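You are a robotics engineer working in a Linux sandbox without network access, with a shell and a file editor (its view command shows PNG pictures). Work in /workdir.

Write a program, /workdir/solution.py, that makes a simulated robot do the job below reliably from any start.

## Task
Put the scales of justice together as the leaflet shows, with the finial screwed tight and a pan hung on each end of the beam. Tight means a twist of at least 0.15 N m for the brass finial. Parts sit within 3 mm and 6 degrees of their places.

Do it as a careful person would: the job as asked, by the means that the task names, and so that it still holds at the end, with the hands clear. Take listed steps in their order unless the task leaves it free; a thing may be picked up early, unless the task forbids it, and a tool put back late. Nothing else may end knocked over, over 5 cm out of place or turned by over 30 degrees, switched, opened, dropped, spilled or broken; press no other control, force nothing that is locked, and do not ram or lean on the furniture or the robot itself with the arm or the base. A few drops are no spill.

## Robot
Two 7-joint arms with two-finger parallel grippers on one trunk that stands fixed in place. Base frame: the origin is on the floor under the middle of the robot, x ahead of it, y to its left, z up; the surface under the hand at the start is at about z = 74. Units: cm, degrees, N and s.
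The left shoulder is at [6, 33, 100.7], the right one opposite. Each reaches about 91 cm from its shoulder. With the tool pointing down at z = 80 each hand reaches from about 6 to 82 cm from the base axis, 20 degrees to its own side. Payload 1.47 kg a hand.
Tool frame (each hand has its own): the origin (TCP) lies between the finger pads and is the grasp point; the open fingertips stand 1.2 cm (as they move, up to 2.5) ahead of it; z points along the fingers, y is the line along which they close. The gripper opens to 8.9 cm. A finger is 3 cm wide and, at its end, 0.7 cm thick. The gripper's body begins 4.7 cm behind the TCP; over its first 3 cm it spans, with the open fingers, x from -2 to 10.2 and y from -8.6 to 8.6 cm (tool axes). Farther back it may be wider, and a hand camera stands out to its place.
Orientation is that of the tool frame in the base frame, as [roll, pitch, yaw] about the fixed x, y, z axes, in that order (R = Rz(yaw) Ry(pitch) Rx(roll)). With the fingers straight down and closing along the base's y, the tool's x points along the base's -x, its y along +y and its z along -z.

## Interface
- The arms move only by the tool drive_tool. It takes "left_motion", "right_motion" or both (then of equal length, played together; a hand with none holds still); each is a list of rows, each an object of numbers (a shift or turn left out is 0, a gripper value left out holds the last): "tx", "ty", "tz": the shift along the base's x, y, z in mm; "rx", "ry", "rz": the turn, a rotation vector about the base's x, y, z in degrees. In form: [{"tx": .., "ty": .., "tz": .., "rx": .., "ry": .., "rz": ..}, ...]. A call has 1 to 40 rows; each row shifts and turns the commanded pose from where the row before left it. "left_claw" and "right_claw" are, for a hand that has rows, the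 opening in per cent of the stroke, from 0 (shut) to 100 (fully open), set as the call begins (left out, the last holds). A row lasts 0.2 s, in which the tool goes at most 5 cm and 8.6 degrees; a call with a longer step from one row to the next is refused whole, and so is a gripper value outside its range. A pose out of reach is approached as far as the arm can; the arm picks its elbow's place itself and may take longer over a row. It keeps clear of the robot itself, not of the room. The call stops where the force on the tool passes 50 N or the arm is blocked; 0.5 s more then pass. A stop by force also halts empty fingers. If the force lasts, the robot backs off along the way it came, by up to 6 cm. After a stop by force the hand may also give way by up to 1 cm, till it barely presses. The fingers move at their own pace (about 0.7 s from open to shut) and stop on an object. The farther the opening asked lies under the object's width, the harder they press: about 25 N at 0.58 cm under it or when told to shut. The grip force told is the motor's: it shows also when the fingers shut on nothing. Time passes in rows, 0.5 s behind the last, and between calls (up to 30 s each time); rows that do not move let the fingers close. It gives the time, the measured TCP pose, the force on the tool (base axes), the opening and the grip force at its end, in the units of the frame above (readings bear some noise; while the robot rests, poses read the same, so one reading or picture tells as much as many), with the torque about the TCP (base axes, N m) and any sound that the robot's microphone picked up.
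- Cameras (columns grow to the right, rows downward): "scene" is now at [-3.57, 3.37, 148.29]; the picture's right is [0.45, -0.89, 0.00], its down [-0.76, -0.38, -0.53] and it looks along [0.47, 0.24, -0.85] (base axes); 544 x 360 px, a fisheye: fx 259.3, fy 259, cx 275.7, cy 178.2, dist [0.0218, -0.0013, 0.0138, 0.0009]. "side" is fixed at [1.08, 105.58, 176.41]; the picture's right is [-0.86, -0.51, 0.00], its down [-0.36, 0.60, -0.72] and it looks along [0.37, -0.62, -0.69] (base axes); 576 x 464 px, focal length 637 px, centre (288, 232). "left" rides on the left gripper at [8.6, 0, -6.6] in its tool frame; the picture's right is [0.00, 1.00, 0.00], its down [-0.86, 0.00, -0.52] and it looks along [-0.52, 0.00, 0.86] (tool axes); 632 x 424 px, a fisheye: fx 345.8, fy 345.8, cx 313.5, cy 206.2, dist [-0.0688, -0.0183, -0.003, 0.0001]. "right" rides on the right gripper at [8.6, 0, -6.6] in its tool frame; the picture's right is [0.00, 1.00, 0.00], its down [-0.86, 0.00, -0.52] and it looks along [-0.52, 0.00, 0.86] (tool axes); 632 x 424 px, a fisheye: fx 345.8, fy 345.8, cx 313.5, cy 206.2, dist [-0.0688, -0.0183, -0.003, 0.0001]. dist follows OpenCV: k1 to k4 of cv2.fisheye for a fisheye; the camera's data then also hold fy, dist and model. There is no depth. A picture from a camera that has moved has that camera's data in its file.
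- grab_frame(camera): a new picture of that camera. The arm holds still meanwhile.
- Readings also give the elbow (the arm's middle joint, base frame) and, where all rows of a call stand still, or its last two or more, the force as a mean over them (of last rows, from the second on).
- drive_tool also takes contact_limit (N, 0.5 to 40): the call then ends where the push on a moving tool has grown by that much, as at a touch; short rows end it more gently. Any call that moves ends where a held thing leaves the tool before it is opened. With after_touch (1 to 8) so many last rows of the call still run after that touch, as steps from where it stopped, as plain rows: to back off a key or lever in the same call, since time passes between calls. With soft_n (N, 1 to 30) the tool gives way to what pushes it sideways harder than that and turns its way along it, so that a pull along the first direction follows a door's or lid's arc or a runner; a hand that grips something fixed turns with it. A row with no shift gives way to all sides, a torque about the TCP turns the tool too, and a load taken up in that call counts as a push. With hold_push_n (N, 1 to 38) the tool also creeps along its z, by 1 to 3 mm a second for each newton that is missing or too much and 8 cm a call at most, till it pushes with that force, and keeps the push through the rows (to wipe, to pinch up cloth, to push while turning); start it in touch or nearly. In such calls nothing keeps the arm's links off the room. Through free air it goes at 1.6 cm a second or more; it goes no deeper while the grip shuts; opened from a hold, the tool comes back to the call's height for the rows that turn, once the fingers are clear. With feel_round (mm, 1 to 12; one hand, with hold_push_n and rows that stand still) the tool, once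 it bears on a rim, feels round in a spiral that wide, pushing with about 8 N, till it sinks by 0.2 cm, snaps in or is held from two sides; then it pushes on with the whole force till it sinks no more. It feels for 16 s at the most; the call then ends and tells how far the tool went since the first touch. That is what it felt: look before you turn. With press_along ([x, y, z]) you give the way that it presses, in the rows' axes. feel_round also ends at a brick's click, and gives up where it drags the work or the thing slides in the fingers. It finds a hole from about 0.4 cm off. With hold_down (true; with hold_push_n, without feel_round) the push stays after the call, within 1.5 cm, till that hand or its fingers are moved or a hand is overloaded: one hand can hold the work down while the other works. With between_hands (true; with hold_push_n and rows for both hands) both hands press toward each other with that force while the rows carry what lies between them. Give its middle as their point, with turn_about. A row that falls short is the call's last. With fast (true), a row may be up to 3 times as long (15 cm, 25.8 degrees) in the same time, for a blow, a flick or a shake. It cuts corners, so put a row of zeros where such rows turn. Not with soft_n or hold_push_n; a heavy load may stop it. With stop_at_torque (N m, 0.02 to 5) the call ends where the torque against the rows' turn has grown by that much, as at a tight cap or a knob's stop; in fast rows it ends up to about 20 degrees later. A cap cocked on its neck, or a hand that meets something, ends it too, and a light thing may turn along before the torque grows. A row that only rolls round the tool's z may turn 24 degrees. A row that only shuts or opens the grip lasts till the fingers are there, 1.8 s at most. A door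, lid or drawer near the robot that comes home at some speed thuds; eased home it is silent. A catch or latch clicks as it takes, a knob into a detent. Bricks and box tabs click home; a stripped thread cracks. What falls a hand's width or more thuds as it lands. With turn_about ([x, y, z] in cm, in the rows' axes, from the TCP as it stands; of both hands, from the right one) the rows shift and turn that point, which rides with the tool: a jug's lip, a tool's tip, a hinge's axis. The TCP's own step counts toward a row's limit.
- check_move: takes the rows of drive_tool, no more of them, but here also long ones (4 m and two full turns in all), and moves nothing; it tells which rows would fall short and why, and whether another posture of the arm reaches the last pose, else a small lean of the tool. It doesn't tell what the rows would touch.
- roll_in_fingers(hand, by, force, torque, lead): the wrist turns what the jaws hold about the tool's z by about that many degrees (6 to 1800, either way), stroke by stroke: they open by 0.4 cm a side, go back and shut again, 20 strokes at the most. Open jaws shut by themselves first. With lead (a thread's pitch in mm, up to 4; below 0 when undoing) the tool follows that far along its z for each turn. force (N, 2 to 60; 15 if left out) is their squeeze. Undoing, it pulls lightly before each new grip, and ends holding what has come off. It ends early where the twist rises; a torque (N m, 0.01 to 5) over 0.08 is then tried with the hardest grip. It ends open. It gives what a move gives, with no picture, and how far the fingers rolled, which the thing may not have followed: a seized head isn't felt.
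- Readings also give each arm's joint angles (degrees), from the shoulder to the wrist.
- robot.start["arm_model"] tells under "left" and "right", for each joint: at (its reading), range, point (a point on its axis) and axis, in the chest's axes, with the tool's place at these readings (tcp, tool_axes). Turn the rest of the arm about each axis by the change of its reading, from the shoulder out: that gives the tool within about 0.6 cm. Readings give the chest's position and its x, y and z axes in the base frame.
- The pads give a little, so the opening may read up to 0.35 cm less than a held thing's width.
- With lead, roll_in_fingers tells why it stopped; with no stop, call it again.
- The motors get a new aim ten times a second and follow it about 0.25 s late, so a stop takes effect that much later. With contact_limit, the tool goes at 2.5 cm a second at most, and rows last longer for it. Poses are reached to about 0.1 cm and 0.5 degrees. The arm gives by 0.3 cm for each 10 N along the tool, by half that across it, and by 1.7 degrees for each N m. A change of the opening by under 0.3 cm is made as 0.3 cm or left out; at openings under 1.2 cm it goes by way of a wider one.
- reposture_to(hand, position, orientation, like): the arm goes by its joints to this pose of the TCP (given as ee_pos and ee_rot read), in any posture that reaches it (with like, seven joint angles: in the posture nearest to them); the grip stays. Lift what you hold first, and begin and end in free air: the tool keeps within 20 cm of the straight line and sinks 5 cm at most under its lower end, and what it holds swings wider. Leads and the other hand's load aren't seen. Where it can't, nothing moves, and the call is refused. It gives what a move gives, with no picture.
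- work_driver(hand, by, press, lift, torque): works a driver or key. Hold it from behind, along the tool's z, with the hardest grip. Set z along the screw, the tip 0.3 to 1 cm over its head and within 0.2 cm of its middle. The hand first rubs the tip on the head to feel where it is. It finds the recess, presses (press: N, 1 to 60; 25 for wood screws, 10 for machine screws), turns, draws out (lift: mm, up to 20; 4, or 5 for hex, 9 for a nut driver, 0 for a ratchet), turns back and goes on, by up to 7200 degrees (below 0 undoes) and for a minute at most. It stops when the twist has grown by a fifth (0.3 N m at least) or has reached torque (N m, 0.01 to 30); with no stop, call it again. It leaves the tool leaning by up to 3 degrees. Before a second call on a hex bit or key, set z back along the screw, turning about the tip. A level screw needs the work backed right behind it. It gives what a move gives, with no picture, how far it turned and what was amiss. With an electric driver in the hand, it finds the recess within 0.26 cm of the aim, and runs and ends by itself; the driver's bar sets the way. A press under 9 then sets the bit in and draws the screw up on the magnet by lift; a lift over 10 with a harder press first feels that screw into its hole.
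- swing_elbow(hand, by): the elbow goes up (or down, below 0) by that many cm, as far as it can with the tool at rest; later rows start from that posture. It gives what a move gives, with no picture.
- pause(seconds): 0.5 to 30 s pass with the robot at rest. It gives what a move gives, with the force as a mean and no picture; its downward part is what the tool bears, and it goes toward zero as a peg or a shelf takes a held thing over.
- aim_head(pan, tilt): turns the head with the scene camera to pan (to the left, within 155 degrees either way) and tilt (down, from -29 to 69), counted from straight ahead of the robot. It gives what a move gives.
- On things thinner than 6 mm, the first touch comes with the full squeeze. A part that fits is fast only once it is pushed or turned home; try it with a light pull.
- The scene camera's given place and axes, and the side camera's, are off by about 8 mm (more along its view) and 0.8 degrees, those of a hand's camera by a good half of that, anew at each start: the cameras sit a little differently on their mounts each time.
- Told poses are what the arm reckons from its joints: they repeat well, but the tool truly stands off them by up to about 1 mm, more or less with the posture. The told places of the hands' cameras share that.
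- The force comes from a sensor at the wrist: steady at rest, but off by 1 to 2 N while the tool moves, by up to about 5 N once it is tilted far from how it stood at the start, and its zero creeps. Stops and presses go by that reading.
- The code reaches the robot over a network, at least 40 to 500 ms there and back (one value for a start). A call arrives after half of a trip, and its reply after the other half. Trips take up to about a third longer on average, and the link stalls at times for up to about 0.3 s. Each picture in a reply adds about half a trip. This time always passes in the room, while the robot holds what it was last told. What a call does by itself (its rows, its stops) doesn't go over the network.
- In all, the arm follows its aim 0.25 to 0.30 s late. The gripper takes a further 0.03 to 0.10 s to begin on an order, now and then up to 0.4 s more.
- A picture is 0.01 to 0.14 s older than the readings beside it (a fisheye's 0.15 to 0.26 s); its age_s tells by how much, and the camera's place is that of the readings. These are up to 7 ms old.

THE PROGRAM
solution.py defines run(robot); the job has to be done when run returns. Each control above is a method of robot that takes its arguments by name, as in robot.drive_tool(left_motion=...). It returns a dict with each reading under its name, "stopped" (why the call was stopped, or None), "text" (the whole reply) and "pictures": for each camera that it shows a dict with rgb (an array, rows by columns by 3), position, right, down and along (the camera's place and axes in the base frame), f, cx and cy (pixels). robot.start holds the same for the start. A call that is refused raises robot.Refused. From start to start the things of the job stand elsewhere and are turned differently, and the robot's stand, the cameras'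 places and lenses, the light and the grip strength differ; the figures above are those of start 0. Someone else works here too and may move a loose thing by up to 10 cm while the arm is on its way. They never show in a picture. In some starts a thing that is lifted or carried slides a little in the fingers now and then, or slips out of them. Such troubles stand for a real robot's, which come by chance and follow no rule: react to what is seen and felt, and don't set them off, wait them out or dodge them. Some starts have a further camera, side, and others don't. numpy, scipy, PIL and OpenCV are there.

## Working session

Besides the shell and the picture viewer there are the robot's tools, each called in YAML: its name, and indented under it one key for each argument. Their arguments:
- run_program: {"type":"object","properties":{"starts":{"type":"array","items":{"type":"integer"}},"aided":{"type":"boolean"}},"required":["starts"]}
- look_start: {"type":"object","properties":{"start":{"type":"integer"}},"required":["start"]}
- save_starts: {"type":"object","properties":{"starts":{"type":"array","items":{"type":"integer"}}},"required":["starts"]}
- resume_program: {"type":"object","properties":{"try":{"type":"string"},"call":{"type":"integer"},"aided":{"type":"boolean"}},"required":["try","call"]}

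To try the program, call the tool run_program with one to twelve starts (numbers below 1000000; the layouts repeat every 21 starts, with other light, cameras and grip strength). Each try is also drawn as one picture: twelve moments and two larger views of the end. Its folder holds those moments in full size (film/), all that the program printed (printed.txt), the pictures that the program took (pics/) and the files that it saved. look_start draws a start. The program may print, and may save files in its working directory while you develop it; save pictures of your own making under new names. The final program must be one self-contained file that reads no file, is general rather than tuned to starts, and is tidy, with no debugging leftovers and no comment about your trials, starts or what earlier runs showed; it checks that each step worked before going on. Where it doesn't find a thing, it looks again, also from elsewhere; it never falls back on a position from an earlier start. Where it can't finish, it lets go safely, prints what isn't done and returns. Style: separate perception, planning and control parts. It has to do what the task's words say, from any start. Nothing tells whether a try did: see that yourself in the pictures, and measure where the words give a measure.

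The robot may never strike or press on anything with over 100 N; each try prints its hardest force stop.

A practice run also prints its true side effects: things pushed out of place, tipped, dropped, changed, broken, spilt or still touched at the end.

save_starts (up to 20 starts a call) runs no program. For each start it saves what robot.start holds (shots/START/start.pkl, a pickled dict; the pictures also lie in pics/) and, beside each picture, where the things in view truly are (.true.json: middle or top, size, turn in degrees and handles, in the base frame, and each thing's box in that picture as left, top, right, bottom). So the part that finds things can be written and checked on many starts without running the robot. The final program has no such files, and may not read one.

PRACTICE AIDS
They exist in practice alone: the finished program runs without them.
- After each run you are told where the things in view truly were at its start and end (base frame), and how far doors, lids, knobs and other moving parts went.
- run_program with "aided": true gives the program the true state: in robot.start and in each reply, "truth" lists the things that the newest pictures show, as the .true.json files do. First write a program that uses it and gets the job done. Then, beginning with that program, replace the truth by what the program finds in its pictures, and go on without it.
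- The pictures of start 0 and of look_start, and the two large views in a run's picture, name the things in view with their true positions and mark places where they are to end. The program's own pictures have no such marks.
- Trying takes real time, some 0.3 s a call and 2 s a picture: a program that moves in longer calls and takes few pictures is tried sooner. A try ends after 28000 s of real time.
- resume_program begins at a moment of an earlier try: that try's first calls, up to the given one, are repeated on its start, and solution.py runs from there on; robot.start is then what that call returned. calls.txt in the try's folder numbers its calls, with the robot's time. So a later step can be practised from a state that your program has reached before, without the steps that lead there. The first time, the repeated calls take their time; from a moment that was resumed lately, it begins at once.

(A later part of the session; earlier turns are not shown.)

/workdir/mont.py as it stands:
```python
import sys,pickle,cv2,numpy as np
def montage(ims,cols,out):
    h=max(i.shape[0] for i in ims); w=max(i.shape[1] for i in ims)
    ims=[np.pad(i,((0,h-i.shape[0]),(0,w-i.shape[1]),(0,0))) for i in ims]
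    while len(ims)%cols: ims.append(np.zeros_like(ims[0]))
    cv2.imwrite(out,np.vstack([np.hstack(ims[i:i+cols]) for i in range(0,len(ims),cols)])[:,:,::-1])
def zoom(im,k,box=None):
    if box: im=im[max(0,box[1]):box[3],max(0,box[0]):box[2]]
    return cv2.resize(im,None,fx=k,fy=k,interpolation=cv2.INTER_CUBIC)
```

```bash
('''        self.arms = {hand: Arm(start, hand) for hand in HANDS}
''','''        self.arms = {hand: Arm(start, hand) for hand in HANDS}
        self.shunned = []        # (hand, tool pose) pairs that led to trouble
'''),
('''        cost = site.mounts * ((tilt / 25) ** 2 + 8 * np.maximum(-tools[:, 2, 0], 0))
''','''        cost = (site.rest is None) * ((tilt / 25) ** 2 + 8 * np.maximum(-tools[:, 2, 0], 0))
        for other, tool in self.shunned:
            cost += SHUN * (other == hand) * (np.linalg.norm((tools - tool) * (7, 7, 7, 1), axis=(1, 2)) < 4)
'''),
('''LINK_RADIUS = 5.5
''','''SHUN = 2.5               # the cost of a pose that has led to trouble
LINK_RADIUS = 5.5
'''))
span(p,'    def spare_sites(','    def placing(','''    def spare_sites(self, kind, space):
        """Places on the table, within both hands' reach, where a part can be set down and taken anew."""
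        spots = np.array([(x, y, space.table) for x in range(42, 63, 4) for y in range(-16, 25, 4)], float)
        room = cKDTree(space.cloud[:, :2]).query(spots[:, :2])[0]
        merit = np.minimum(room, 18) - 0.1 * np.linalg.norm(spots[:, :2] - (52, 0), axis=1)
        rests = RESTS[kind][:2 if kind in ROUND else 1]
        sites = []
        for _ in range(2):
            spot = spots[merit.argmax()]
            merit[np.linalg.norm(spots - spot, axis=1) < 12] -= 100
            for attitude, yaws in rests:
                for place in shift(*spot) @ turn(Z, np.arange(0, yaws[-1] + 1, 30)):
                    sites.append(table_site(place @ resting(kind, attitude)))
                    if kind == "beam":
                        sites += [table_site(place @ tipped, sites[-1].rest) for tipped in TIPPED]
        return [site for site in sites if space.admits(kind, site, 2.5)]

    def choose(self, thing, seats, space, holding=None):
        """The first move of the easiest way to bring a part to one of its seats, or None.

        Holding is the hand and the grasp, if the part is in a hand already; with no way to a seat it is put down."""
        grasps = [grasp for grasp in GRASPS[thing.kind] if grasp.carries] + ([holding[1]] if holding else [])
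        own = np.array([grasp.cost for grasp in grasps])

        def rated(site):
            return np.array([self.rate(hand, thing.kind, grasps, site, space)[0] for hand in HANDS])

        first, tools = zip(*(self.rate(hand, thing.kind, grasps, table_site(thing.pose), space) for hand in HANDS))
        if holding:
            first = np.full(np.shape(first), np.inf)
            first[HANDS.index(holding[0]), -1] = 0
        if not np.isfinite(first).any():
            return None
        never = np.full(np.shape(first), np.inf)
        sites, arriving, leaving = [None] + seats, [never] + [rated(site) for site in seats], [first] + [never] * len(seats)
        for spare in (False, True):
            for site in self.spare_sites(thing.kind, space) if spare else []:
                sites.append(site)
                arriving.append(rated(site))
                leaving.append(arriving[-1] if site.rest is site.pose else rated(table_site(site.rest)))
            pairs = np.array(leaving)[:, None] + np.array(arriving) + own + HANDLING
            graph = pairs.min((2, 3))
            totals, before = dijkstra(np.where(np.isfinite(graph), graph, 0), indices=0, return_predecessors=True)
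            totals[1 + len(seats):] += 1e3 if holding else np.inf
            step = 1 + np.r_[totals[1:], np.inf].argmin()
            total = np.r_[totals, np.inf][step]
            if total < 2 * HANDLING:
                break
        if not np.isfinite(total):
            return None
        while before[step] != 0:
            step = before[step]
        h, g = np.unravel_index(pairs[0, step].argmin(), pairs.shape[2:])
        return Move(total, HANDS[h], grasps[g], tools[h][g], sites[step])

''')
sub(p,('''Site = namedtuple(''','''# A beam that is held by its faces cannot be set down flat; let go like this, it tips onto its underside.
TIPPED = [shift(z=0.6) @ resting("beam", turn(X, roll)) for roll in (48, -48)]

Site = namedtuple('''),
('''    def drag(self, handle, load, space, suits):
        """The shortest slide of a thing over the table that makes it suit, as a Move, or None.

        The handle is the part of it that the hand takes; load is all its points."""
        grasps = GRASPS[handle.kind]
''','''    def drag(self, thing, space, suits):
        """The shortest slide of a thing over the table that makes it suit, as a Move, or None."""
        load = thing.cloud
        grasps = fitting(apply(inv(thing.pose), load), GRASPS[thing.kind])
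'''))
s=open(p).read().replace('handle.','thing.'); open(p,'w').write(s)
E
cat > src/i_job.py <<'E'
# ---------------------------------------------------------------------------
# Control: getting about and looking, with one hand at a time
# ---------------------------------------------------------------------------

PARKS = {"left": hand_down((44, 52, 108)), "right": hand_down((44, -52, 108))}
LOOKOUTS = [
    {"left": [((58, 40, 103), 0, 35), ((58, 24, 103), 90, 15), ((58, 32, 103), -90, 15)],
     "right": [((58, -8, 103), 0, 35), ((58, -6, 103), -70, 12), ((58, -6, 103), 110, 15)]},
    {"left": [((44, 48, 104), 20, 15), ((64, 50, 103), 60, 25), ((62, 16, 103), 0, 30), ((42, 16, 104), -60, 10)],
     "right": [((44, -26, 104), -20, 15), ((64, -28, 103), -60, 25), ((64, 2, 103), 50, 25), ((42, -2, 104), 60, 10)]},
]
FEELER = 3.0             # N, the touch that ends a careful move


class Worker:
    def __init__(self, robot):
        self.hands, self.planner, self.scene = Hands(robot), Planner(robot.start), Scene()
        self.hand = None         # the working hand; the other one is parked
        self.grasp = None        # how it holds a part, as last measured
        self.way_back = []       # the poses by which it came into a tight place

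    @property
    def tool(self):
        return self.hands.tool(self.hand)

    def space(self, *without):
        things = [thing for thing in self.scene.parts + [self.scene.leaflet] if thing and thing not in without]
        return Space(things, self.scene.calibration.table)

    def route(self, goal):
        held = self.scene.held
        load = apply(inv(self.grasp.tool), SHAPES[held.kind].cloud) if held else np.zeros((0, 3))
        return self.planner.route(self.hand, self.hands.joints(self.hand), self.tool, goal,
                                  self.hands.opening(self.hand), load, self.space())

    def plain_posture(self, tool):
        return self.planner.arms[self.hand].postures(tool[None])[0][0]

    def back_off(self):
        while self.way_back:
            self.hands.straight(self.hand, self.way_back.pop(), 1.0)

    def park(self, routed=True):
        """Take the hand aside and bring its arm into its plainest posture. With no route, it goes straight up first."""
        self.back_off()
        park = PARKS[self.hand]
        path = self.route(park) if routed else None
        if path is None:
            path = self.planner.climb(self.hand, self.tool, max(park[2, 3] - self.tool[2, 3], 0.5))
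        if path is not None:
            self.hands.follow(self.hand, path)
        self.hands.reposture(self.hand, park, self.plain_posture(park))

    def use(self, hand, opening):
        """Work with this hand from now on; an arm that has wound itself up is straightened."""
        self.back_off()
        if self.hand and (self.hand != hand or np.abs(self.plain_posture(self.tool) - self.hands.joints(hand)).max() > 45):
            self.park()
        self.hand = hand
        if abs(self.hands.opening(hand) - opening) > 0.3:
            self.hands.open(hand, opening)

    def travel(self, goal):
        self.back_off()
        path = self.route(goal)
        if path is None:
            self.park()
            path = self.route(goal)
        if path is None:
            raise Trouble(f"there is no clear way for the {self.hand} hand")
        self.arrive(self.hands.follow(self.hand, path), goal)

    def creep(self, goal, step=0.5):
        """A straight move that ends at a touch."""
        self.arrive(self.hands.straight(self.hand, goal, step, contact_limit=2 * FEELER), goal)

    def arrive(self, stopped, goal):
        self.check_hold()
        distance, angle = apart(self.tool, goal)
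        if distance > 0.5 or angle > 3:
            raise Trouble(f"the {self.hand} hand stayed {distance:.1f} cm and {angle:.0f} degrees short ({stopped})")

    def check_hold(self):
        held = self.scene.held
        if held and self.hands.opening(self.hand) < max(self.grasp.width - 0.7, 0.15):
            self.scene.forget(held)
            raise Surprise(f"the {held.kind} has left the fingers")

    def view(self):
        picture = self.hands.picture(self.hand)
        return View(self.hand, picture, self.scene.calibration, self.tool, self.hands.opening(self.hand))

    def look(self):
        """Take a picture and bring the scene and the grasp up to date."""
        view, held = self.view(), self.scene.held
        self.check_hold()
        if held:
            held.pose = self.tool @ inv(self.grasp.tool)
            self.scene.locate_held(view)
            self.grasp = self.grasp._replace(tool=inv(held.pose) @ self.tool)
        self.scene.update(view)
        return view

    def look_at_plinth(self):
        view = self.look()
        if not self.scene.locate_plinth(view):
            raise Surprise("the plinth is not where it was")
        return view

    def tour(self, lookouts):
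        """Pictures from those of these places that the hands can get to."""
        views = []
        for hand in sorted(lookouts, key=lambda hand: hand != self.hand):
            for lookout in lookouts[hand]:
                self.use(hand, FULL_OPENING)
                path = self.route(hand_down(*lookout))
                if path is None:
                    self.park()
                    path = self.route(hand_down(*lookout))
                if path is not None:
                    self.hands.follow(hand, path)
                    views.append(self.view())
        return views

    def round_plinth(self):
        """Lookouts from which the plinth is seen closely and from several sides."""
        middle = self.scene.plinth.middle
        hand = HANDS[int(middle[1] < 0)]
        places = [(middle + apply(turn(Z, azimuth), (-14, 0, 18)), azimuth, 30) for azimuth in (-80, -20, 40, 100)]
        return {hand: places}


# ---------------------------------------------------------------------------
# Control: taking, leaving and mounting parts
# ---------------------------------------------------------------------------

CAUGHT = {"column": 1.0, "beam": 0.45, "finial": 0.45, "pan": 0.75}   # a part that catches stays higher over its seat
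TIGHT = 0.15             # N m
TWIST = 0.24             # N m, well over tight and well under what turns the plinth on the table
THREAD_LEAD = 0.8        # mm


class Handler(Worker):
    def __init__(self, robot):
        super().__init__(robot)
        self.intent = None       # the hand and the tool pose that the present plan depends on

    def pick(self, thing, move):
        opening = move.grasp.width + PLAY
        self.intent = move.hand, move.tool
        self.use(move.hand, opening)
        self.travel(move.tool @ shift(z=-HOVER))
        view = self.look()
        if thing not in self.scene.parts or not self.scene.locate(thing, view):
            raise Surprise(f"the {thing.kind} is not where it was")
        _, tool = nearest_hold(thing.kind, [table_site(thing.pose)], move.grasp, move.tool)
        distance, angle = apart(tool, move.tool)
        if distance > 1 or angle > 8:
            raise Surprise(f"the {thing.kind} has moved")
        if self.space(thing).hand_gap(line(tool @ shift(z=-HOVER), tool), opening).min() < 0:
            raise Trouble(f"the {thing.kind} has to be taken another way")
        self.hands.straight(self.hand, tool @ shift(z=1 - HOVER))
        self.way_back = [tool @ shift(z=-HOVER)]
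        self.creep(tool)
        self.hands.open(self.hand, 0)
        width = self.hands.opening(self.hand)
        if abs(width - move.grasp.width + 0.05) > 0.35:
            self.let_go(opening)
            self.scene.forget(thing)
            self.look()
            raise Trouble(f"the fingers closed to {width:.1f} cm where the {thing.kind} should be")
        self.scene.parts.remove(thing)
        self.scene.held, self.grasp, self.way_back = thing, move.grasp, []

    def let_go(self, opening):
        self.hands.open(self.hand, opening)
        self.way_back = [self.tool @ shift(z=-HOVER)]
        self.back_off()

    def lower(self, goal, beyond=0.7):
        """Go down till the held part bears; gives how far it then is over its goal."""
        self.hands.straight(self.hand, shift(z=-beyond) @ goal, 0.25, contact_limit=FEELER)
        self.check_hold()
        return self.tool[2, 3] - goal[2, 3]

    def head_for(self, sites):
        """Carry the held part to where the way into the easiest of these sites begins; gives it and the tool's goal."""
        kind = self.scene.held.kind
        placing = self.planner.placing(self.hand, kind, self.grasp, sites, self.space())
        if placing is None:
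            raise Trouble(f"the {kind} cannot be brought there as it is held")
        site, goal = placing
        self.intent = self.hand, goal
        self.travel(shift(*site.way[0]) @ goal)
        return site, goal

    def leave(self, site):
        """Let the held part go at a site on the table, and see how it has come to rest."""
        thing, self.scene.held = self.scene.held, None
        thing.pose, thing.perched = site.rest, False
        self.scene.parts.append(thing)
        self.let_go(self.grasp.width + PLAY)
        view = self.look()
        if thing not in self.scene.parts or not self.scene.locate(thing, view):
            self.scene.forget(thing)

    def put_down(self, site):
        kind = self.scene.held.kind
        _, goal = self.head_for([site])
        self.look()
        if not self.space().admits(kind, site, 1.0):
            raise Surprise(f"the place for the {kind} is no longer free")
        _, goal = nearest_hold(kind, [site], self.grasp, goal)
        self.creep(shift(z=1.5) @ goal)
        if self.lower(goal, 0.5 if site.rest is site.pose else 0) > 0.7:
            raise Trouble(f"the {kind} did not come down on the table")
        self.leave(site)

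    def drag(self, thing, suits):
        """Bring a thing that is out of easy reach nearer, by as little as will do."""
        move = self.planner.drag(thing, self.space(thing), suits)
        if move is None:
            raise Trouble(f"the {thing.kind} is out of reach")
        self.pick(thing, move)
        _, goal = nearest_hold(thing.kind, [move.site], move.grasp, move.site.pose @ inv(thing.pose) @ self.tool)
        raised = shift(z=0.5 if thing.kind == "plinth" else 0.05)
        self.hands.follow(self.hand, raised @ np.array([self.tool, goal]), 0.8)
        self.hands.straight(self.hand, goal)
        self.leave(move.site)

    def line_up(self, site, goal, stations):
        """Bring the held part along these stations of its way, steering by sight; gives the seat and the tool's goal."""
        held = self.scene.held
        for count, (here, there) in enumerate(zip(stations, stations[1:] + stations[-1:] * 3), 1):
            self.look_at_plinth()
            if held.fit < GOOD_FIT:
                raise Trouble(f"the {held.kind} is not seen in the fingers as it should be")
            before, (seat, goal) = goal, nearest_hold(held.kind, seats(self.scene.plinth, held.kind), self.grasp, goal)
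            distance, angle = apart(before, goal)
            if distance > 1.5 or angle > 15:
                raise Surprise(f"the {held.kind} and its seat have shifted against each other")
            if distance > 0.3 or angle > 3:
                self.creep(shift(*here) @ goal)
            if here is not there:
                self.way_back.append(shift(*here) @ goal)
            self.creep(shift(*there) @ goal)
            if count >= len(stations) and distance < 0.08:
                break
        return site._replace(pose=seat.pose), goal

    def insert(self, goal):
        """Slide the held part home, feeling for the hole where it catches; tells whether it got there."""
        caught = CAUGHT[self.scene.held.kind]
        over = self.lower(goal)
        for _ in range(4):
            if over < caught:
                break
            self.hands.feel(self.hand)
            self.check_hold()
            before, over = over, self.tool[2, 3] - goal[2, 3]
            if before - over < 0.15:
                break
        return -0.55 < over < caught

    def mount(self, sites):
        kind = self.scene.held.kind
        site, goal = self.head_for(sites)
        stations = list(site.way)
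        for _ in range(3):
            site, goal = self.line_up(site, goal, stations + stations[-1:] * 0)
            self.way_back.append(self.tool)
            if self.insert(goal):
                self.scene.held = None
                self.scene.mounted.append((kind, inv(self.scene.plinth.pose) @ site.pose))
                return self.let_go(self.grasp.width + PLAY)
            print(f"the {kind} did not go home")
            self.hands.straight(self.hand, self.way_back.pop(), 1.0)
            stations = stations[-1:]
        raise Trouble(f"the {kind} would not go to its seat")

    def screw_finial(self):
        """Roll the finial down its thread till it is hard to turn; tells whether it then bears the twist."""
        opening = 2 * FINIAL_RADIUS + PLAY

        def grip():
            return finial_grip(self.scene.plinth.pose @ dict(self.scene.mounted)["finial"])

        self.intent = self.planner.upright_hand(grip(), opening, self.space())
        if self.intent is None:
            raise Trouble("no hand can stand upright over the finial")
        hand, tool = self.intent
        self.use(hand, opening)
        self.travel(shift(z=3) @ tool)
        self.look_at_plinth()
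        if np.linalg.norm(grip() - tool[:3, 3]) > 1:
            raise Surprise("the finial is not where it was")
        tool = pose(tool[:3, :3], grip())
        self.hands.straight(hand, shift(z=2.8) @ tool)
        self.way_back = [shift(z=3) @ tool]
        self.creep(tool)
        try:
            if any(self.hands.screw(hand, 1800, TWIST, THREAD_LEAD) for _ in range(4)):
                return self.hands.bears_twist(hand, 1.2 * TIGHT)
            return False
        finally:
            self.let_go(opening)


# ---------------------------------------------------------------------------
# Control: the job, step by step
# ---------------------------------------------------------------------------

STEPS = ("column", "beam", "finial", "tightening", "pan", "pan", "inspection")
PATIENCE = 16            # tries at one step
IN_PLACE = (0.3, 6.0)    # cm and degrees


class Job(Handler):
    def __init__(self, robot):
        super().__init__(robot)
        self.tight = self.inspected = False
        self.setbacks = 0        # since the held part was taken
        self.approved = None     # where the plinth stood when it was last found workable

    def undone(self):
        return STEPS[len(self.scene.mounted) + self.tight + self.inspected:]

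    def start(self):
        for self.hand in HANDS:
            self.park(routed=False)

    def free_seats(self, kind, *without):
        plinth = self.scene.plinth
        if not plinth or kind != self.undone()[0]:
            return []
        return [site for site in seats(plinth, kind) if self.space(plinth, *without).admits(kind, site, 0.8)]

    def survey(self):
        """Look the table over, from more and more places while something is missing."""
        scene, views = self.scene, []
        for lookouts in LOOKOUTS:
            views += self.tour(lookouts)
            scene.survey(views)
            if not scene.missing and all(part.fit > SURE_FIT for part in scene.parts if part.kind in scene.fallen):
                return
        if scene.plinth:
            views += self.tour(self.round_plinth())
            kind = self.undone()[0]
            sites = seats(scene.plinth, kind) if kind in PARTS else []
            scene.search(views, [(kind, site.pose) for site in sites])
            for part in scene.others():
                if part.kind == kind and part.perched:
                    self.take_as_mounted(part, sites)
        if scene.missing:
            raise Trouble("not found: " + ", ".join(scene.missing))

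    def take_as_mounted(self, part, sites):
        """A part that has fallen right onto its seat stays there."""
        for site in sites:
            if any((np.array(apart(T, site.pose)) < IN_PLACE).all() for T in part.pose @ symmetries(part.kind)):
                self.scene.parts.remove(part)
                self.scene.mounted.append((part.kind, inv(self.scene.plinth.pose) @ site.pose))
                return

    def check_seat(self, index):
        """Measure a mounted part from here and, if it seems off, from other sides; one that is off is given up."""
        scene, kind = self.scene, self.scene.mounted[index][0]
        views = [self.look_at_plinth()]
        for again in (False, True):
            if again:
                views = self.tour(self.round_plinth()) or views
                if not scene.locate_plinth(views[-1]):
                    raise Surprise("the plinth is not where it was")
            deviation = scene.deviation(index, views)
            distance, angle = (np.inf, np.inf) if deviation is None else apart(deviation, np.eye(4))
            if distance < IN_PLACE[0] and angle < IN_PLACE[1]:
                return print(f"the {kind} sits {10 * distance:.1f} mm and {angle:.1f} degrees from its place")
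        if kind == "pan" or index == len(scene.mounted) - 1 and not self.tight:
            del scene.mounted[index]
            scene.fallen.add(kind)
        raise Surprise(f"the {kind} is not seen in its place")

    def make_workable(self):
        """Slide the plinth if some step could not be done where it stands; tells whether it had to be."""
        plinth, bare = self.scene.plinth, self.space(*self.scene.parts)
        if self.approved is not None and apart(self.approved, plinth.pose)[0] < 1:
            return False
        if self.planner.workable(plinth, plinth.pose, bare, 6):
            self.approved = plinth.pose
            return False
        self.drag(plinth, lambda slide: self.planner.workable(plinth, slide @ plinth.pose, bare, 3.5))
        return True

    def fetch(self, kind):
        """Carry out one pick and place that brings a part of this kind to its seat, or nearer to that."""
        things = [thing for thing in self.scene.parts if thing.kind == kind]
        moves = [(self.planner.choose(thing, self.free_seats(kind, thing), self.space(thing)), thing) for thing in things]
        moves = [(move, thing) for move, thing in moves if move]
        if not moves:
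            thing, space = things[0], self.space(things[0])
            return self.drag(thing, lambda slide: self.planner.easy(kind, [table_site(slide @ thing.pose)], space, 2))
        move, thing = min(moves, key=lambda pair: pair[0].cost)
        self.setbacks = 0
        self.pick(thing, move)
        self.deliver(move.site)

    def deliver(self, site):
        if site.rest is not None:
            return self.put_down(site)
        self.mount(self.free_seats(self.scene.held.kind))
        self.check_seat(len(self.scene.mounted) - 1)

    def go_on_holding(self, to_seat):
        """Find a new way for the part that is still in the hand."""
        held = self.scene.held
        self.back_off()
        sites = self.free_seats(held.kind) if to_seat and not self.scene.missing else []
        move = self.planner.choose(held, sites, self.space(), (self.hand, self.grasp))
        if move is None:
            return self.drop_off()
        self.deliver(move.site)

    def drop_off(self):
        """Set the held part down on the freest spot, however it may come to rest."""
        held, space = self.scene.held, self.space()
        site = self.planner.spare_sites(held.kind, space)[0]
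        self.travel(hand_down(site.pose[:3, 3] + 20 * Z))
        self.hands.straight(self.hand, hand_down(site.pose[:3, 3] + 3 * Z), 0.4, contact_limit=FEELER)
        self.scene.forget(held)
        self.let_go(self.grasp.width + PLAY)

    def tighten(self):
        index = STEPS.index("finial")
        tight = self.screw_finial()
        if tight:
            self.scene.mounted[index] = "finial", shift(z=STEP_TOP + COLUMN_HEIGHT + BEAM_HEIGHT)
        self.check_seat(index)
        if not tight:
            raise Trouble("the finial is not tight")
        print(f"the finial bears a twist of over {TIGHT} N m")
        self.tight = True

    def inspect(self):
        lookouts = self.round_plinth()
        self.tour({hand: places[1:2] for hand, places in lookouts.items()})
        for index in (3, 4):
            self.check_seat(index)
        self.inspected = True

    def step(self):
        if self.scene.held:
            self.go_on_holding(self.setbacks < 3)
        elif self.scene.missing:
            self.survey()
        elif self.undone()[0] == "inspection":
            self.inspect()
        elif self.make_workable():
            print("the plinth has been brought within reach")
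        elif self.undone()[0] == "tightening":
            self.tighten()
        else:
            self.fetch(self.undone()[0])

    def attempt(self, action, *arguments):
        self.intent = None
        try:
            action(*arguments)
        except Trouble as trouble:
            print(trouble)
            self.setbacks += 1
            if self.intent and not isinstance(trouble, Surprise):
                self.planner.shunned.append(self.intent)

    def work(self):
        self.attempt(self.start)
        tries = Counter()
        while self.undone() and tries[self.undone()] < PATIENCE:
            tries[self.undone()] += 1
            self.attempt(self.step)
        for _ in range(3):
            if self.scene.held:
                self.attempt(self.go_on_holding, False)
        self.attempt(self.park)
        print("Not done: " + ", ".join(self.undone()) if self.undone() else "The scales are put together.")


def run(robot):
    Job(robot).work()
E
python3 - <<'E'
def sub(p,*pairs):
    s=open(p).read()
    for a,b in pairs:
        assert s.count(a)==1,(p,a,s.count(a)); s=s.replace(a,b)
    open(p,'w').write(s)
sub('/workdir/src/a_geometry.py',('import namedtuple','import Counter, namedtuple'))
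sub('/workdir/src/i_job.py',('stations + stations[-1:] * 0)','stations)'))
sub('/workdir/src/g_planner.py',('''    def workable(self, plinth, space, limit):
        """Whether each step that is left can be done at this plinth with no more than this cost."""
        model = Thing("plinth", plinth.pose)''','''    def workable(self, plinth, T, space, limit):
        """Whether each step that is left can be done with no more than this cost, were the plinth at this pose."""
        model = Thing("plinth", T)'''),('finial_grip(plinth.pose @ shift(z=THREAD_TOP))','finial_grip(T @ shift(z=THREAD_TOP))'))
sub('/workdir/src/d_scene.py',('''        """Measure how the held part sits in the fingers; tells whether it was seen there."""''','''        """Measure how the held part sits in the fingers."""'''),
('''        if best.fit > GOOD_FIT:
            held.pose = best.pieces[0][2]
        return best.fit > GOOD_FIT
''','''        held.fit = best.fit
        if best.fit >= GOOD_FIT:
            held.pose = best.pieces[0][2]
'''))
E
cat > /workdir/ed.py <<'E'
def sub(p,*pairs):
    s=open('/workdir/src/'+p).read()
    for a,b in pairs:
        assert s.count(a)==1,(p,a,s.count(a)); s=s.replace(a,b)
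    open('/workdir/src/'+p,'w').write(s)
def span(p,a,b,new):
    s=open('/workdir/src/'+p).read(); i=s.index(a); j=s.index(b,i) if b else len(s); open('/workdir/src/'+p,'w').write(s[:i]+new+s[j:])
E
./build.sh; python3 -c "
import sys; sys.path.insert(0,'/workdir')
from dev import *
print({k:len(v) for k,v in GRASPS.items()})"
```

```text
{'plinth': 112, 'column': 32, 'beam': 60, 'finial': 24, 'pan': 332}
```

```bash
cd /workdir && wc -l src/*.py log.py dev.py ed.py && cat build.sh show.sh log.py ed.py
```

```text
   104 src/a_geometry.py
   236 src/b_shapes.py
   270 src/c_vision.py
   451 src/d_scene.py
    83 src/e_kinematics.py
    96 src/f_grasps.py
   298 src/g_planner.py
   102 src/h_control.py
   488 src/i_job.py
    55 log.py
    44 dev.py
     7 ed.py
  2234 total
#!/bin/bash
# usage: build.sh [extra dev files...]
cd /workdir; cat src/*.py "$@" > solution.py; python3 -m py_compile solution.py
#!/bin/bash
# usage: show.sh run from to [width]
grep -v "route (" runs/$1/out.txt | sed -e "s/'\(left\|right\)_motion'/\1/; s/left joints allow[^|]*|\?//; s/right joints allow[^|]*|\?//; s/; the commanded pose is now the measured one//; s/'contact_limit'/cl/; s/'\(left\|right\)_claw'/claw/" | sed -n "$2,$3p" | cut -c1-${4:-200}


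# ---- development logging ----
import sys,pickle,time,os,traceback
np.set_printoptions(precision=2,suppress=True,linewidth=200)
def _snap(job):
    sc=job.scene
    return dict(parts=[(p.kind,p.pose) for p in sc.parts],mounted=list(sc.mounted),held=sc.held and (sc.held.kind,sc.held.pose),leaflet=sc.leaflet and sc.leaflet.pose,
      cal=(sc.calibration.mean.copy(),sc.calibration.information.copy(),sc.calibrated),fallen=set(sc.fallen),grasp=job.grasp and tuple(job.grasp),tight=job.tight,hand=job.hand)
_call=Hands.call
def _logged(self,control,**a):
    self.n=getattr(self,'n',0)+1
    try: r=_call(self,control,**a)
    except Trouble as e: print('   #%d REFUSED'%self.n,e); raise
    if control in('pause','grab_frame'): return r
    h=a.get('hand') or ('left' if 'left_motion' in a else 'right')
    o={k:(len(v) if k.endswith('motion') else np.round(v,1).tolist() if k!='hand' else v) for k,v in a.items() if k not in('like','orientation')}
    extra=' | '.join(l for l in r['text'].split('\n') if l and not l.startswith(('left_','right_','chest','head','time_s','truth','[','{')))[:400] if (r['stopped'] or control!='drive_tool' or 'feel_round' in a) else ''
    print('   #%d t=%.0f %s %s -> p%s r%s F%s T%s w%.2f J%s %s'%(self.n,r['time_s'],control[:5],o,r[h+'_ee_pos'],r[h+'_ee_rot'],r[h+'_contact_force'],r[h+'_wrist_torque'][2],r[h+'_grip_width'],np.round(r[h+'_joint angles']).astype(int).tolist(),extra),flush=True)
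    return r
Hands.call=_logged
_picture=Hands.picture
def _pic(self,hand):
    self.last_picture=_picture(self,hand); return self.last_picture
Hands.picture=_pic
_view=Job.view
def _v(self):
    v=_view(self); self.nv=getattr(self,'nv',0)+1
    p=dict(self.hands.last_picture); p['rgb']=cv2.imencode('.png',np.ascontiguousarray(p['rgb']))[1]
    pickle.dump(dict(picture=p,hand=self.hand,tool=self.tool,opening=self.hands.opening(self.hand),state=_snap(self),truth=self.hands.readings.get('truth'),call=self.hands.n),open('view%03d.pkl'%self.nv,'wb'))
    print('  view',self.nv,'call',self.hands.n); return v
Job.view=_v
def _wrap(cls,name,fmt):
    f=getattr(cls,name)
    def g(self,*a,**k):
        t=time.time(); r=f(self,*a,**k); print('  %s (%.1fs) %s'%(name,time.time()-t,fmt(self,a,r)),flush=True); return r
    setattr(cls,name,g)
def _p(T): return '%s yaw %.1f lean %.1f'%(T[:3,3],heading(T),lean(T))
_wrap(Scene,'survey',lambda s,a,r:'; '.join(p.kind+' '+_p(p.pose) for p in s.parts+[s.leaflet] if p)+' cal %s'%s.calibration.mean)
_wrap(Scene,'_confirm',lambda s,a,r:'%s %s %s fit %.2f'%(a[0].kind,r,_p(a[0].pose),_FIT[0]))
_wrap(Scene,'locate_held',lambda s,a,r:'%s %s in tool %s fit %.2f'%(r,_p(s.held.pose),(inv(a[0].tool)@s.held.pose)[:3,3],_FIT[0]))
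_wrap(Scene,'deviation',lambda s,a,r:'%s %s fit %.2f'%(s.mounted[a[0]][0],r is not None and _p(r),_FIT[0]))
_mv=lambda s,a,r: r and '%s cost %.1f %s w%.2f tool %s tilt %.0f -> %s %s'%(a[0].kind,r.cost,r.hand,r.grasp.width,r.tool[:3,3],180-lean(r.tool),'seat' if r.site.mounts else 'table',_p(r.site.pose))
_wrap(Planner,'choose',_mv); _wrap(Planner,'drag',_mv)
_wrap(Planner,'route',lambda s,a,r:'to %s: %s'%(a[3][:3,3],r is not None and len(r)))
_FIT=[0]; _adjust=adjust
def adjust(bodies,*a,**k):
    _adjust(bodies,*a,**k); _FIT[0]=bodies[0].fit
_print=print
def run(robot):
    real=sys.stdout; sys.stdout=open('out.txt','w')
    try: Job(robot).work()
    except Exception: print(traceback.format_exc())
    sys.stdout.close(); sys.stdout=real
    print(''.join(l for l in open('out.txt') if not l.startswith('  ')))
def sub(p,*pairs):
    s=open('/workdir/src/'+p).read()
    for a,b in pairs:
        assert s.count(a)==1,(p,a,s.count(a)); s=s.replace(a,b)
    open('/workdir/src/'+p,'w').write(s)
def span(p,a,b,new):
    s=open('/workdir/src/'+p).read(); i=s.index(a); j=s.index(b,i) if b else len(s); open('/workdir/src/'+p,'w').write(s[:i]+new+s[j:])
```

```bash
cd /workdir && cat src/a_*.py src/b_*.py
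```

```text
"""Put the scales of justice together: column, beam, finial and two pans.

Perception fits known shapes to the hand cameras' pictures, planning chooses
grasps and clear paths for both arms, and control carries them out and checks
each step by touch and by sight.  Lengths are in cm; poses are 4 x 4 matrices.
"""

from collections import Counter, namedtuple

import cv2
import numpy as np
from scipy.ndimage import map_coordinates, uniform_filter
from scipy.sparse.csgraph import dijkstra
from scipy.spatial import cKDTree
from scipy.spatial.transform import Rotation

HANDS = ("left", "right")


class Trouble(Exception):
    """A step did not go as planned."""


class Surprise(Trouble):
    """A thing is no longer where it was."""


# ---------------------------------------------------------------------------
# Geometry
# ---------------------------------------------------------------------------

X, Y, Z = np.eye(3)


def unit(v):
    v = np.asarray(v, float)
    return v / (np.linalg.norm(v, axis=-1, keepdims=True) + 1e-12)


def pose(R=np.eye(3), p=(0, 0, 0)):
    T = np.zeros(np.broadcast_shapes(np.shape(R)[:-2], np.shape(p)[:-1]) + (4, 4))
    T[..., :3, :3], T[..., :3, 3], T[..., 3, 3] = R, p, 1
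    return T


def shift(x=0.0, y=0.0, z=0.0):
    return pose(p=(x, y, z))


def turn(axis, degrees):
    return pose(Rotation.from_rotvec(np.multiply.outer(np.radians(degrees), unit(axis))).as_matrix())


def inv(T):
    return np.linalg.inv(T)


def apply(T, points):
    """Points under one pose, or a list of points under each of many poses."""
    moved = np.asarray(points, float) @ np.swapaxes(T[..., :3, :3], -1, -2)
    return moved + (T[:3, 3] if T.ndim == 2 else T[..., None, :3, 3])


def twist(v):
    """The pose for a shift (cm) and a rotation vector (rad)."""
    return pose(Rotation.from_rotvec(v[..., 3:]).as_matrix(), v[..., :3])


def rotation_vector(start, end):
    """The turn from one pose to another about the base's axes, in degrees."""
    return Rotation.from_matrix(end[:3, :3] @ start[:3, :3].T).as_rotvec(degrees=True)


def apart(a, b):
    """The distance (cm) and the angle (degrees) between two poses."""
    return np.linalg.norm(a[:3, 3] - b[:3, 3]), np.linalg.norm(rotation_vector(a, b))


def between(a, b, shares):
    """Poses on the straight way from a to b."""
    turns = Rotation.from_rotvec(np.multiply.outer(shares, rotation_vector(a, b)), degrees=True).as_matrix()
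    return pose(turns @ a[:3, :3], a[:3, 3] + np.multiply.outer(shares, b[:3, 3] - a[:3, 3]))


def line(a, b, step=1.5):
    """Closely spaced poses from a to b, without a itself."""
    distance, angle = apart(a, b)
    return between(a, b, np.linspace(0, 1, 2 + int(max(distance / step, angle / 6)))[1:])


def lean(T):
    """The angle between a pose's z axis and the vertical, in degrees."""
    return np.degrees(np.arccos(np.clip(T[..., 2, 2], -1, 1)))


def heading(T):
    return np.degrees(np.arctan2(T[1, 0], T[0, 0]))


def hand_down(position, azimuth=0.0, tilt=0.0):
    """A tool pointing down, its camera towards the azimuth, its fingers tilted that way."""
    return shift(*position) @ turn(Z, azimuth) @ turn(Y, -tilt) @ turn(X, 180)


# ---------------------------------------------------------------------------
# Shapes of the parts (each has its origin in the middle of its underside)
# ---------------------------------------------------------------------------

STEP_TOP = 3.0           # upper step of the plinth
ROD_TOP = 14.85          # shoulder between the flat rod and its threaded stud
THREAD_TOP = 15.5        # where the finial comes to rest before it is screwed
STUD_TOP = 16.4
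COLUMN_HEIGHT = 11.0
BEAM_HEIGHT = 0.95
PIN_SPAN = 8.5           # from the middle of the beam to a pin
PIN_TOP = 2.5
BOSS_BOTTOM, BOSS_TOP = 7.5, 8.6
FINIAL_DRUM = 1.7
FINIAL_RADIUS = 1.225


def circle(count):
    angle = np.arange(count) * 2 * np.pi / max(count, 1)
    return np.c_[np.cos(angle), np.sin(angle), np.zeros(count)]


def segment(a, b, count):
    """Sample points on a straight edge and its direction at each."""
    a, b = np.array(a, float), np.array(b, float)
    steps = (np.arange(count)[:, None] + 1) / (count + 1)
    return a + steps * (b - a), np.tile(unit(b - a), (count, 1))


def joined(edges):
    return np.vstack([points for points, _ in edges]), np.vstack([directions for _, directions in edges])


def rectangle(length, width):
    return np.array([(-1, -1), (1, -1), (1, 1), (-1, 1)]) * (length / 2, width / 2)


class Prism:
    """A convex prism along a frame's z; samples are per long, short and upright edge."""

    def __init__(self, outline, low, high, samples=(0, 0, 0), frame=np.eye(4)):
        outline = np.array(outline, float)
        following = np.roll(outline, -1, axis=0)
        side = unit(following - outline)
        normals = np.c_[side[:, 1], -side[:, 0], np.zeros(len(side))]
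        self.normals = np.vstack([normals, Z, -Z]) @ frame[:3, :3].T
        self.offsets = np.r_[(normals[:, :2] * outline).sum(1), high, -low] + self.normals @ frame[:3, 3]
        self.corners = apply(frame, [(*p, z) for z in (low, high) for p in outline])
        edges = []
        for i, (a, b) in enumerate(zip(outline, following)):
            edges += [segment((*a, z), (*b, z), samples[i % 2]) for z in (low, high)]
            edges.append(segment((*a, low), (*a, high), samples[2]))
        points, directions = joined(edges)
        self.edges = apply(frame, points), directions @ frame[:3, :3].T

    def contour(self, eye):
        return self.edges


class Cone:
    """A cone frustum; samples are per side line, rims per end circle."""

    def __init__(self, a, b, radius_a, radius_b, samples=0, rims=(0, 0)):
        self.a, self.b = np.array(a, float), np.array(b, float)
        self.radii, self.samples = (radius_a, radius_b), samples
        w = unit(self.b - self.a)
        u = unit(np.cross(w, X if abs(w[0]) < 0.9 else Y))
        self.axes = np.array([u, np.cross(w, u), w])
        self.slope = (radius_b - radius_a) / np.linalg.norm(self.b - self.a)
        spokes = circle(16) @ self.axes
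        normals = unit(spokes - self.slope * w)
        self.normals = np.vstack([normals, w, -w])
        self.offsets = np.r_[(normals * (self.a + 0.98 * radius_a * spokes)).sum(1), w @ self.b, -w @ self.a]
        self.corners = np.vstack([self.a + radius_a * spokes, self.b + radius_b * spokes])
        rings = [circle(count) @ self.axes for count in rims]
        self.rims = (np.vstack([self.a + radius_a * rings[0], self.b + radius_b * rings[1]]),
                     np.cross(w, np.vstack(rings)))

    def contour(self, eye):
        x, y, h = self.axes @ (eye - self.a)
        cosine = (self.radii[0] + self.slope * h) / (np.hypot(x, y) + 1e-9)
        edges = [self.rims]
        if abs(cosine) < 0.95:
            for angle in np.arctan2(y, x) + np.array([1, -1]) * np.arccos(cosine):
                spoke = np.cos(angle) * self.axes[0] + np.sin(angle) * self.axes[1]
                edges.append(segment(self.a + self.radii[0] * spoke, self.b + self.radii[1] * spoke, self.samples))
        return joined(edges)


def drum(low, high, radius_low, radius_high, samples=0, rims=(0, 0), x=0.0):
    return Cone((x, 0, low), (x, 0, high), radius_low, radius_high, samples, rims)


def round_hole(radius, z, count):
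    return radius * circle(count) + z * Z, np.cross(Z, circle(count))


def slot_hole(length, width, z):
    corners = rectangle(length, width)
    return joined([segment((*corners[i], z), (*corners[(i + 1) % 4], z), (8, 4)[i % 2]) for i in range(4)])


def surface(solid, spacing):
    """Points spread over the sides and both ends of a solid."""
    def spread(a, b):
        return np.linspace(a, b, 2 + int(np.linalg.norm(b - a, axis=-1).max() / spacing))

    rings = [spread(ring, np.roll(ring, -1, axis=0)) for ring in solid.corners.reshape(2, -1, 3)]
    count = min(len(ring) for ring in rings)
    low, high = (np.linspace(ring[0], ring[-1], count).reshape(-1, 3) for ring in rings)
    sheets = [spread(low, high)] + [spread(ring, ring * 0 + ring.mean(0)) for ring in (low, high)]
    return np.vstack([sheet.reshape(-1, 3) for sheet in sheets])


class Shape:
    """A union of convex solids, with the outlines of the holes in them."""

    def __init__(self, solids, holes=(), spacing=None):
        self.solids, self.holes = solids, list(holes)
        self.corners = np.vstack([solid.corners for solid in solids])
        self.splits = np.cumsum([len(solid.corners) for solid in solids])[:-1]
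        self.middle = (self.corners.min(0) + self.corners.max(0)) / 2
        if spacing:
            points = np.vstack([self.corners] + [surface(solid, spacing) for solid in solids])
            self.cloud = points[np.unique(np.round(points / spacing), axis=0, return_index=True)[1]]

    def contour(self, eye):
        return joined([solid.contour(eye) for solid in self.solids] + self.holes)

    def hides(self, eye, points):
        """Which points the shape covers, seen from the eye."""
        hidden = np.zeros(len(points), bool)
        for solid in self.solids:
            rate = (points - eye) @ solid.normals.T
            rate[np.abs(rate) < 1e-9] = 1e-9
            crossing = (solid.offsets - 0.01 - solid.normals @ eye) / rate
            enter = np.where(rate < 0, crossing, 0).max(1)
            leave = np.where(rate > 0, crossing, 1).min(1)
            hidden |= enter < np.minimum(leave, 1)
        return hidden


def beam_half(side):
    x = side * PIN_SPAN
    arm = side * np.array([(1.45, -0.65), (8.3, -0.38), (8.3, 0.38), (1.45, 0.65)])
    return [Prism(arm, 0.04, BEAM_HEIGHT - 0.04, (20, 0, 0)),
            drum(0.04, BEAM_HEIGHT - 0.04, 0.61, 0.61, 2, (20, 20), x),
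            drum(BEAM_HEIGHT - 0.04, 2.1, 0.2, 0.2, 5, x=x),
            drum(2.1, PIN_TOP, 0.2, 0.08, 1, (0, 4), x)]


LEAFLET_WIDTH, LEAFLET_DEPTH, LEAFLET_HEIGHT = 42.2, 15.0, 26.5

SHAPES = {
    "plinth": Shape([Prism(rectangle(13.57, 8.93), 0, 1.95, (36, 24, 4)),
                     Prism(rectangle(8.94, 5.94), 1.95, STEP_TOP - 0.03, (24, 16, 1)),
                     Prism(rectangle(1.0, 0.49), STEP_TOP - 0.03, ROD_TOP, (4, 2, 36)),
                     drum(ROD_TOP, STUD_TOP, 0.225, 0.225, 6, (0, 10))], spacing=0.7),
    "column": Shape([drum(0, 0.53, 1.97, 1.97, 1, (48, 48)),
                     drum(0.53, 1.2, 1.97, 1.27, 2),
                     drum(1.2, 8.9, 1.275, 1.275, 24),
                     drum(8.9, 9.5, 1.15, 1.15, 1),
                     drum(9.5, 10.43, 1.15, 1.645, 2),
                     drum(10.43, COLUMN_HEIGHT, 1.645, 1.645, 2, (48, 48))],
                    [round_hole(0.57, COLUMN_HEIGHT, 20), round_hole(0.57, 0, 20)], spacing=0.6),
    "beam": Shape([Prism(rectangle(2.92, 1.95), 0.02, BEAM_HEIGHT - 0.02, (10, 7, 2))] + beam_half(1) + beam_half(-1),
                  [slot_hole(1.02, 0.52, BEAM_HEIGHT - 0.02), slot_hole(1.02, 0.52, 0.02)], spacing=0.45),
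    "finial": Shape([drum(0, FINIAL_DRUM, FINIAL_RADIUS, FINIAL_RADIUS, 10, (40, 40)),
                     drum(FINIAL_DRUM, 2.05, FINIAL_RADIUS, 0.55, 2),
                     drum(2.05, 2.74, 0.55, 0.9, 3),
                     drum(2.74, 3.4, 0.9, 0.51, 3),
                     drum(3.4, 3.84, 0.51, 0.05, 2)],
                    [round_hole(0.26, 0, 10)], spacing=0.5),
    "pan": Shape([drum(0, 0.84, 2.4, 3.4, 0, (0, 80)),
                  drum(BOSS_BOTTOM, BOSS_TOP, 1.09, 1.09, 4, (36, 36))]
                 + [Cone((0, side * 3.23, 0.84), (0, side * 1.09, 7.9), 0.118, 0.118, 20) for side in (1, -1)],
                 [round_hole(0.29, BOSS_TOP, 14)], spacing=0.5),
    # The leaflet leans on a stand behind its lower edge, which lies along y.
    "leaflet": Shape([Prism([(0, 0), (LEAFLET_DEPTH + 4, 0), (LEAFLET_DEPTH + 0.5, LEAFLET_HEIGHT),
                             (LEAFLET_DEPTH, LEAFLET_HEIGHT)], -LEAFLET_WIDTH / 2, LEAFLET_WIDTH / 2,
                            frame=turn(X, 90))], spacing=2.5),
}
ROUND = ("column", "finial")


def symmetries(kind):
    """The turns about its own axis that leave a part as it is."""
    return turn(Z, np.arange(0, 360, 15 if kind in ROUND else 180))


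def resting(kind, attitude):
    """The pose of a part that lies in this attitude on the plane z = 0, its middle over the origin."""
    shape = SHAPES[kind]
    return shift(*-apply(attitude, shape.middle)[:2], -apply(attitude, shape.corners)[:, 2].min()) @ attitude


# How each part can rest on the table, with the headings that look different.
RESTS = {
    "plinth": [(np.eye(4), range(0, 180, 10))],
    "column": [(np.eye(4), [0]), (turn(Y, 91.8), range(0, 360, 12)), (turn(Y, 180), [0])],
    "beam": [(np.eye(4), range(0, 180, 5)), (turn(X, 90), range(0, 360, 6)), (turn(X, 121), range(0, 360, 6))],
    "finial": [(turn(Y, 90), range(0, 360, 15)), (np.eye(4), [0])],
    "pan": [(np.eye(4), range(0, 180, 10))]
    + [(turn(Y, 106.6) @ turn(Z, roll), range(0, 360, 15)) for roll in (0, 45, 90, 135)],
}

FINGER_HALF_WIDTH = 1.55
FULL_OPENING = 8.9
CAMERA_BOX = ((3.0, 10.5), (-2.3, 2.3), (-11.5, -5.2))


def fingertip(opening):
    """How far the fingertips stand ahead of the TCP; they swing on links."""
    return -2.97 + np.sqrt(5.47 ** 2 - (opening - 1.9) ** 2 / 4)


def hand_boxes(opening):
    """The hand in its tool frame as x, y and z spans; the first four boxes are the fingers' ends."""
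    tip, gap = fingertip(opening), opening / 2
    wide = (-FINGER_HALF_WIDTH, FINGER_HALF_WIDTH)
    fingers = [(wide, (gap, gap + 0.65), (tip - 3.9, tip)),
               ((-0.85, 0.85), (gap + 0.6, gap + 1.35), (tip - 3.9, tip - 0.6)),
               (wide, (gap, gap + 2.2), (-4.7, tip - 3.8)),
               ((-0.8, 0.8), (gap + 2, 5.6 + 0.36 * opening), (-8.0, tip - 4.8))]
    body = [((-3.0, 3.3), (-5.3, 5.3), (-8.0, -4.7)),
            ((-3.8, 3.8), (-5.3, 5.3), (-16.0, -8.0)),
            ((-5.9, -3.0), (-1.9, 1.9), (-12.2, -7.7)),
            ((-4.5, 4.5), (-4.5, 4.5), (-26.0, -16.0))]
    return np.sort([(x, side * np.array(y), z) for x, y, z in fingers for side in (1, -1)] + body)


def hand_shape(opening, margin):
    return Shape([Prism([(x0, y0), (x1, y0), (x1, y1), (x0, y1)], z0, z1)
                  for (x0, x1), (y0, y1), (z0, z1) in hand_boxes(opening) + (-margin, margin)])
```

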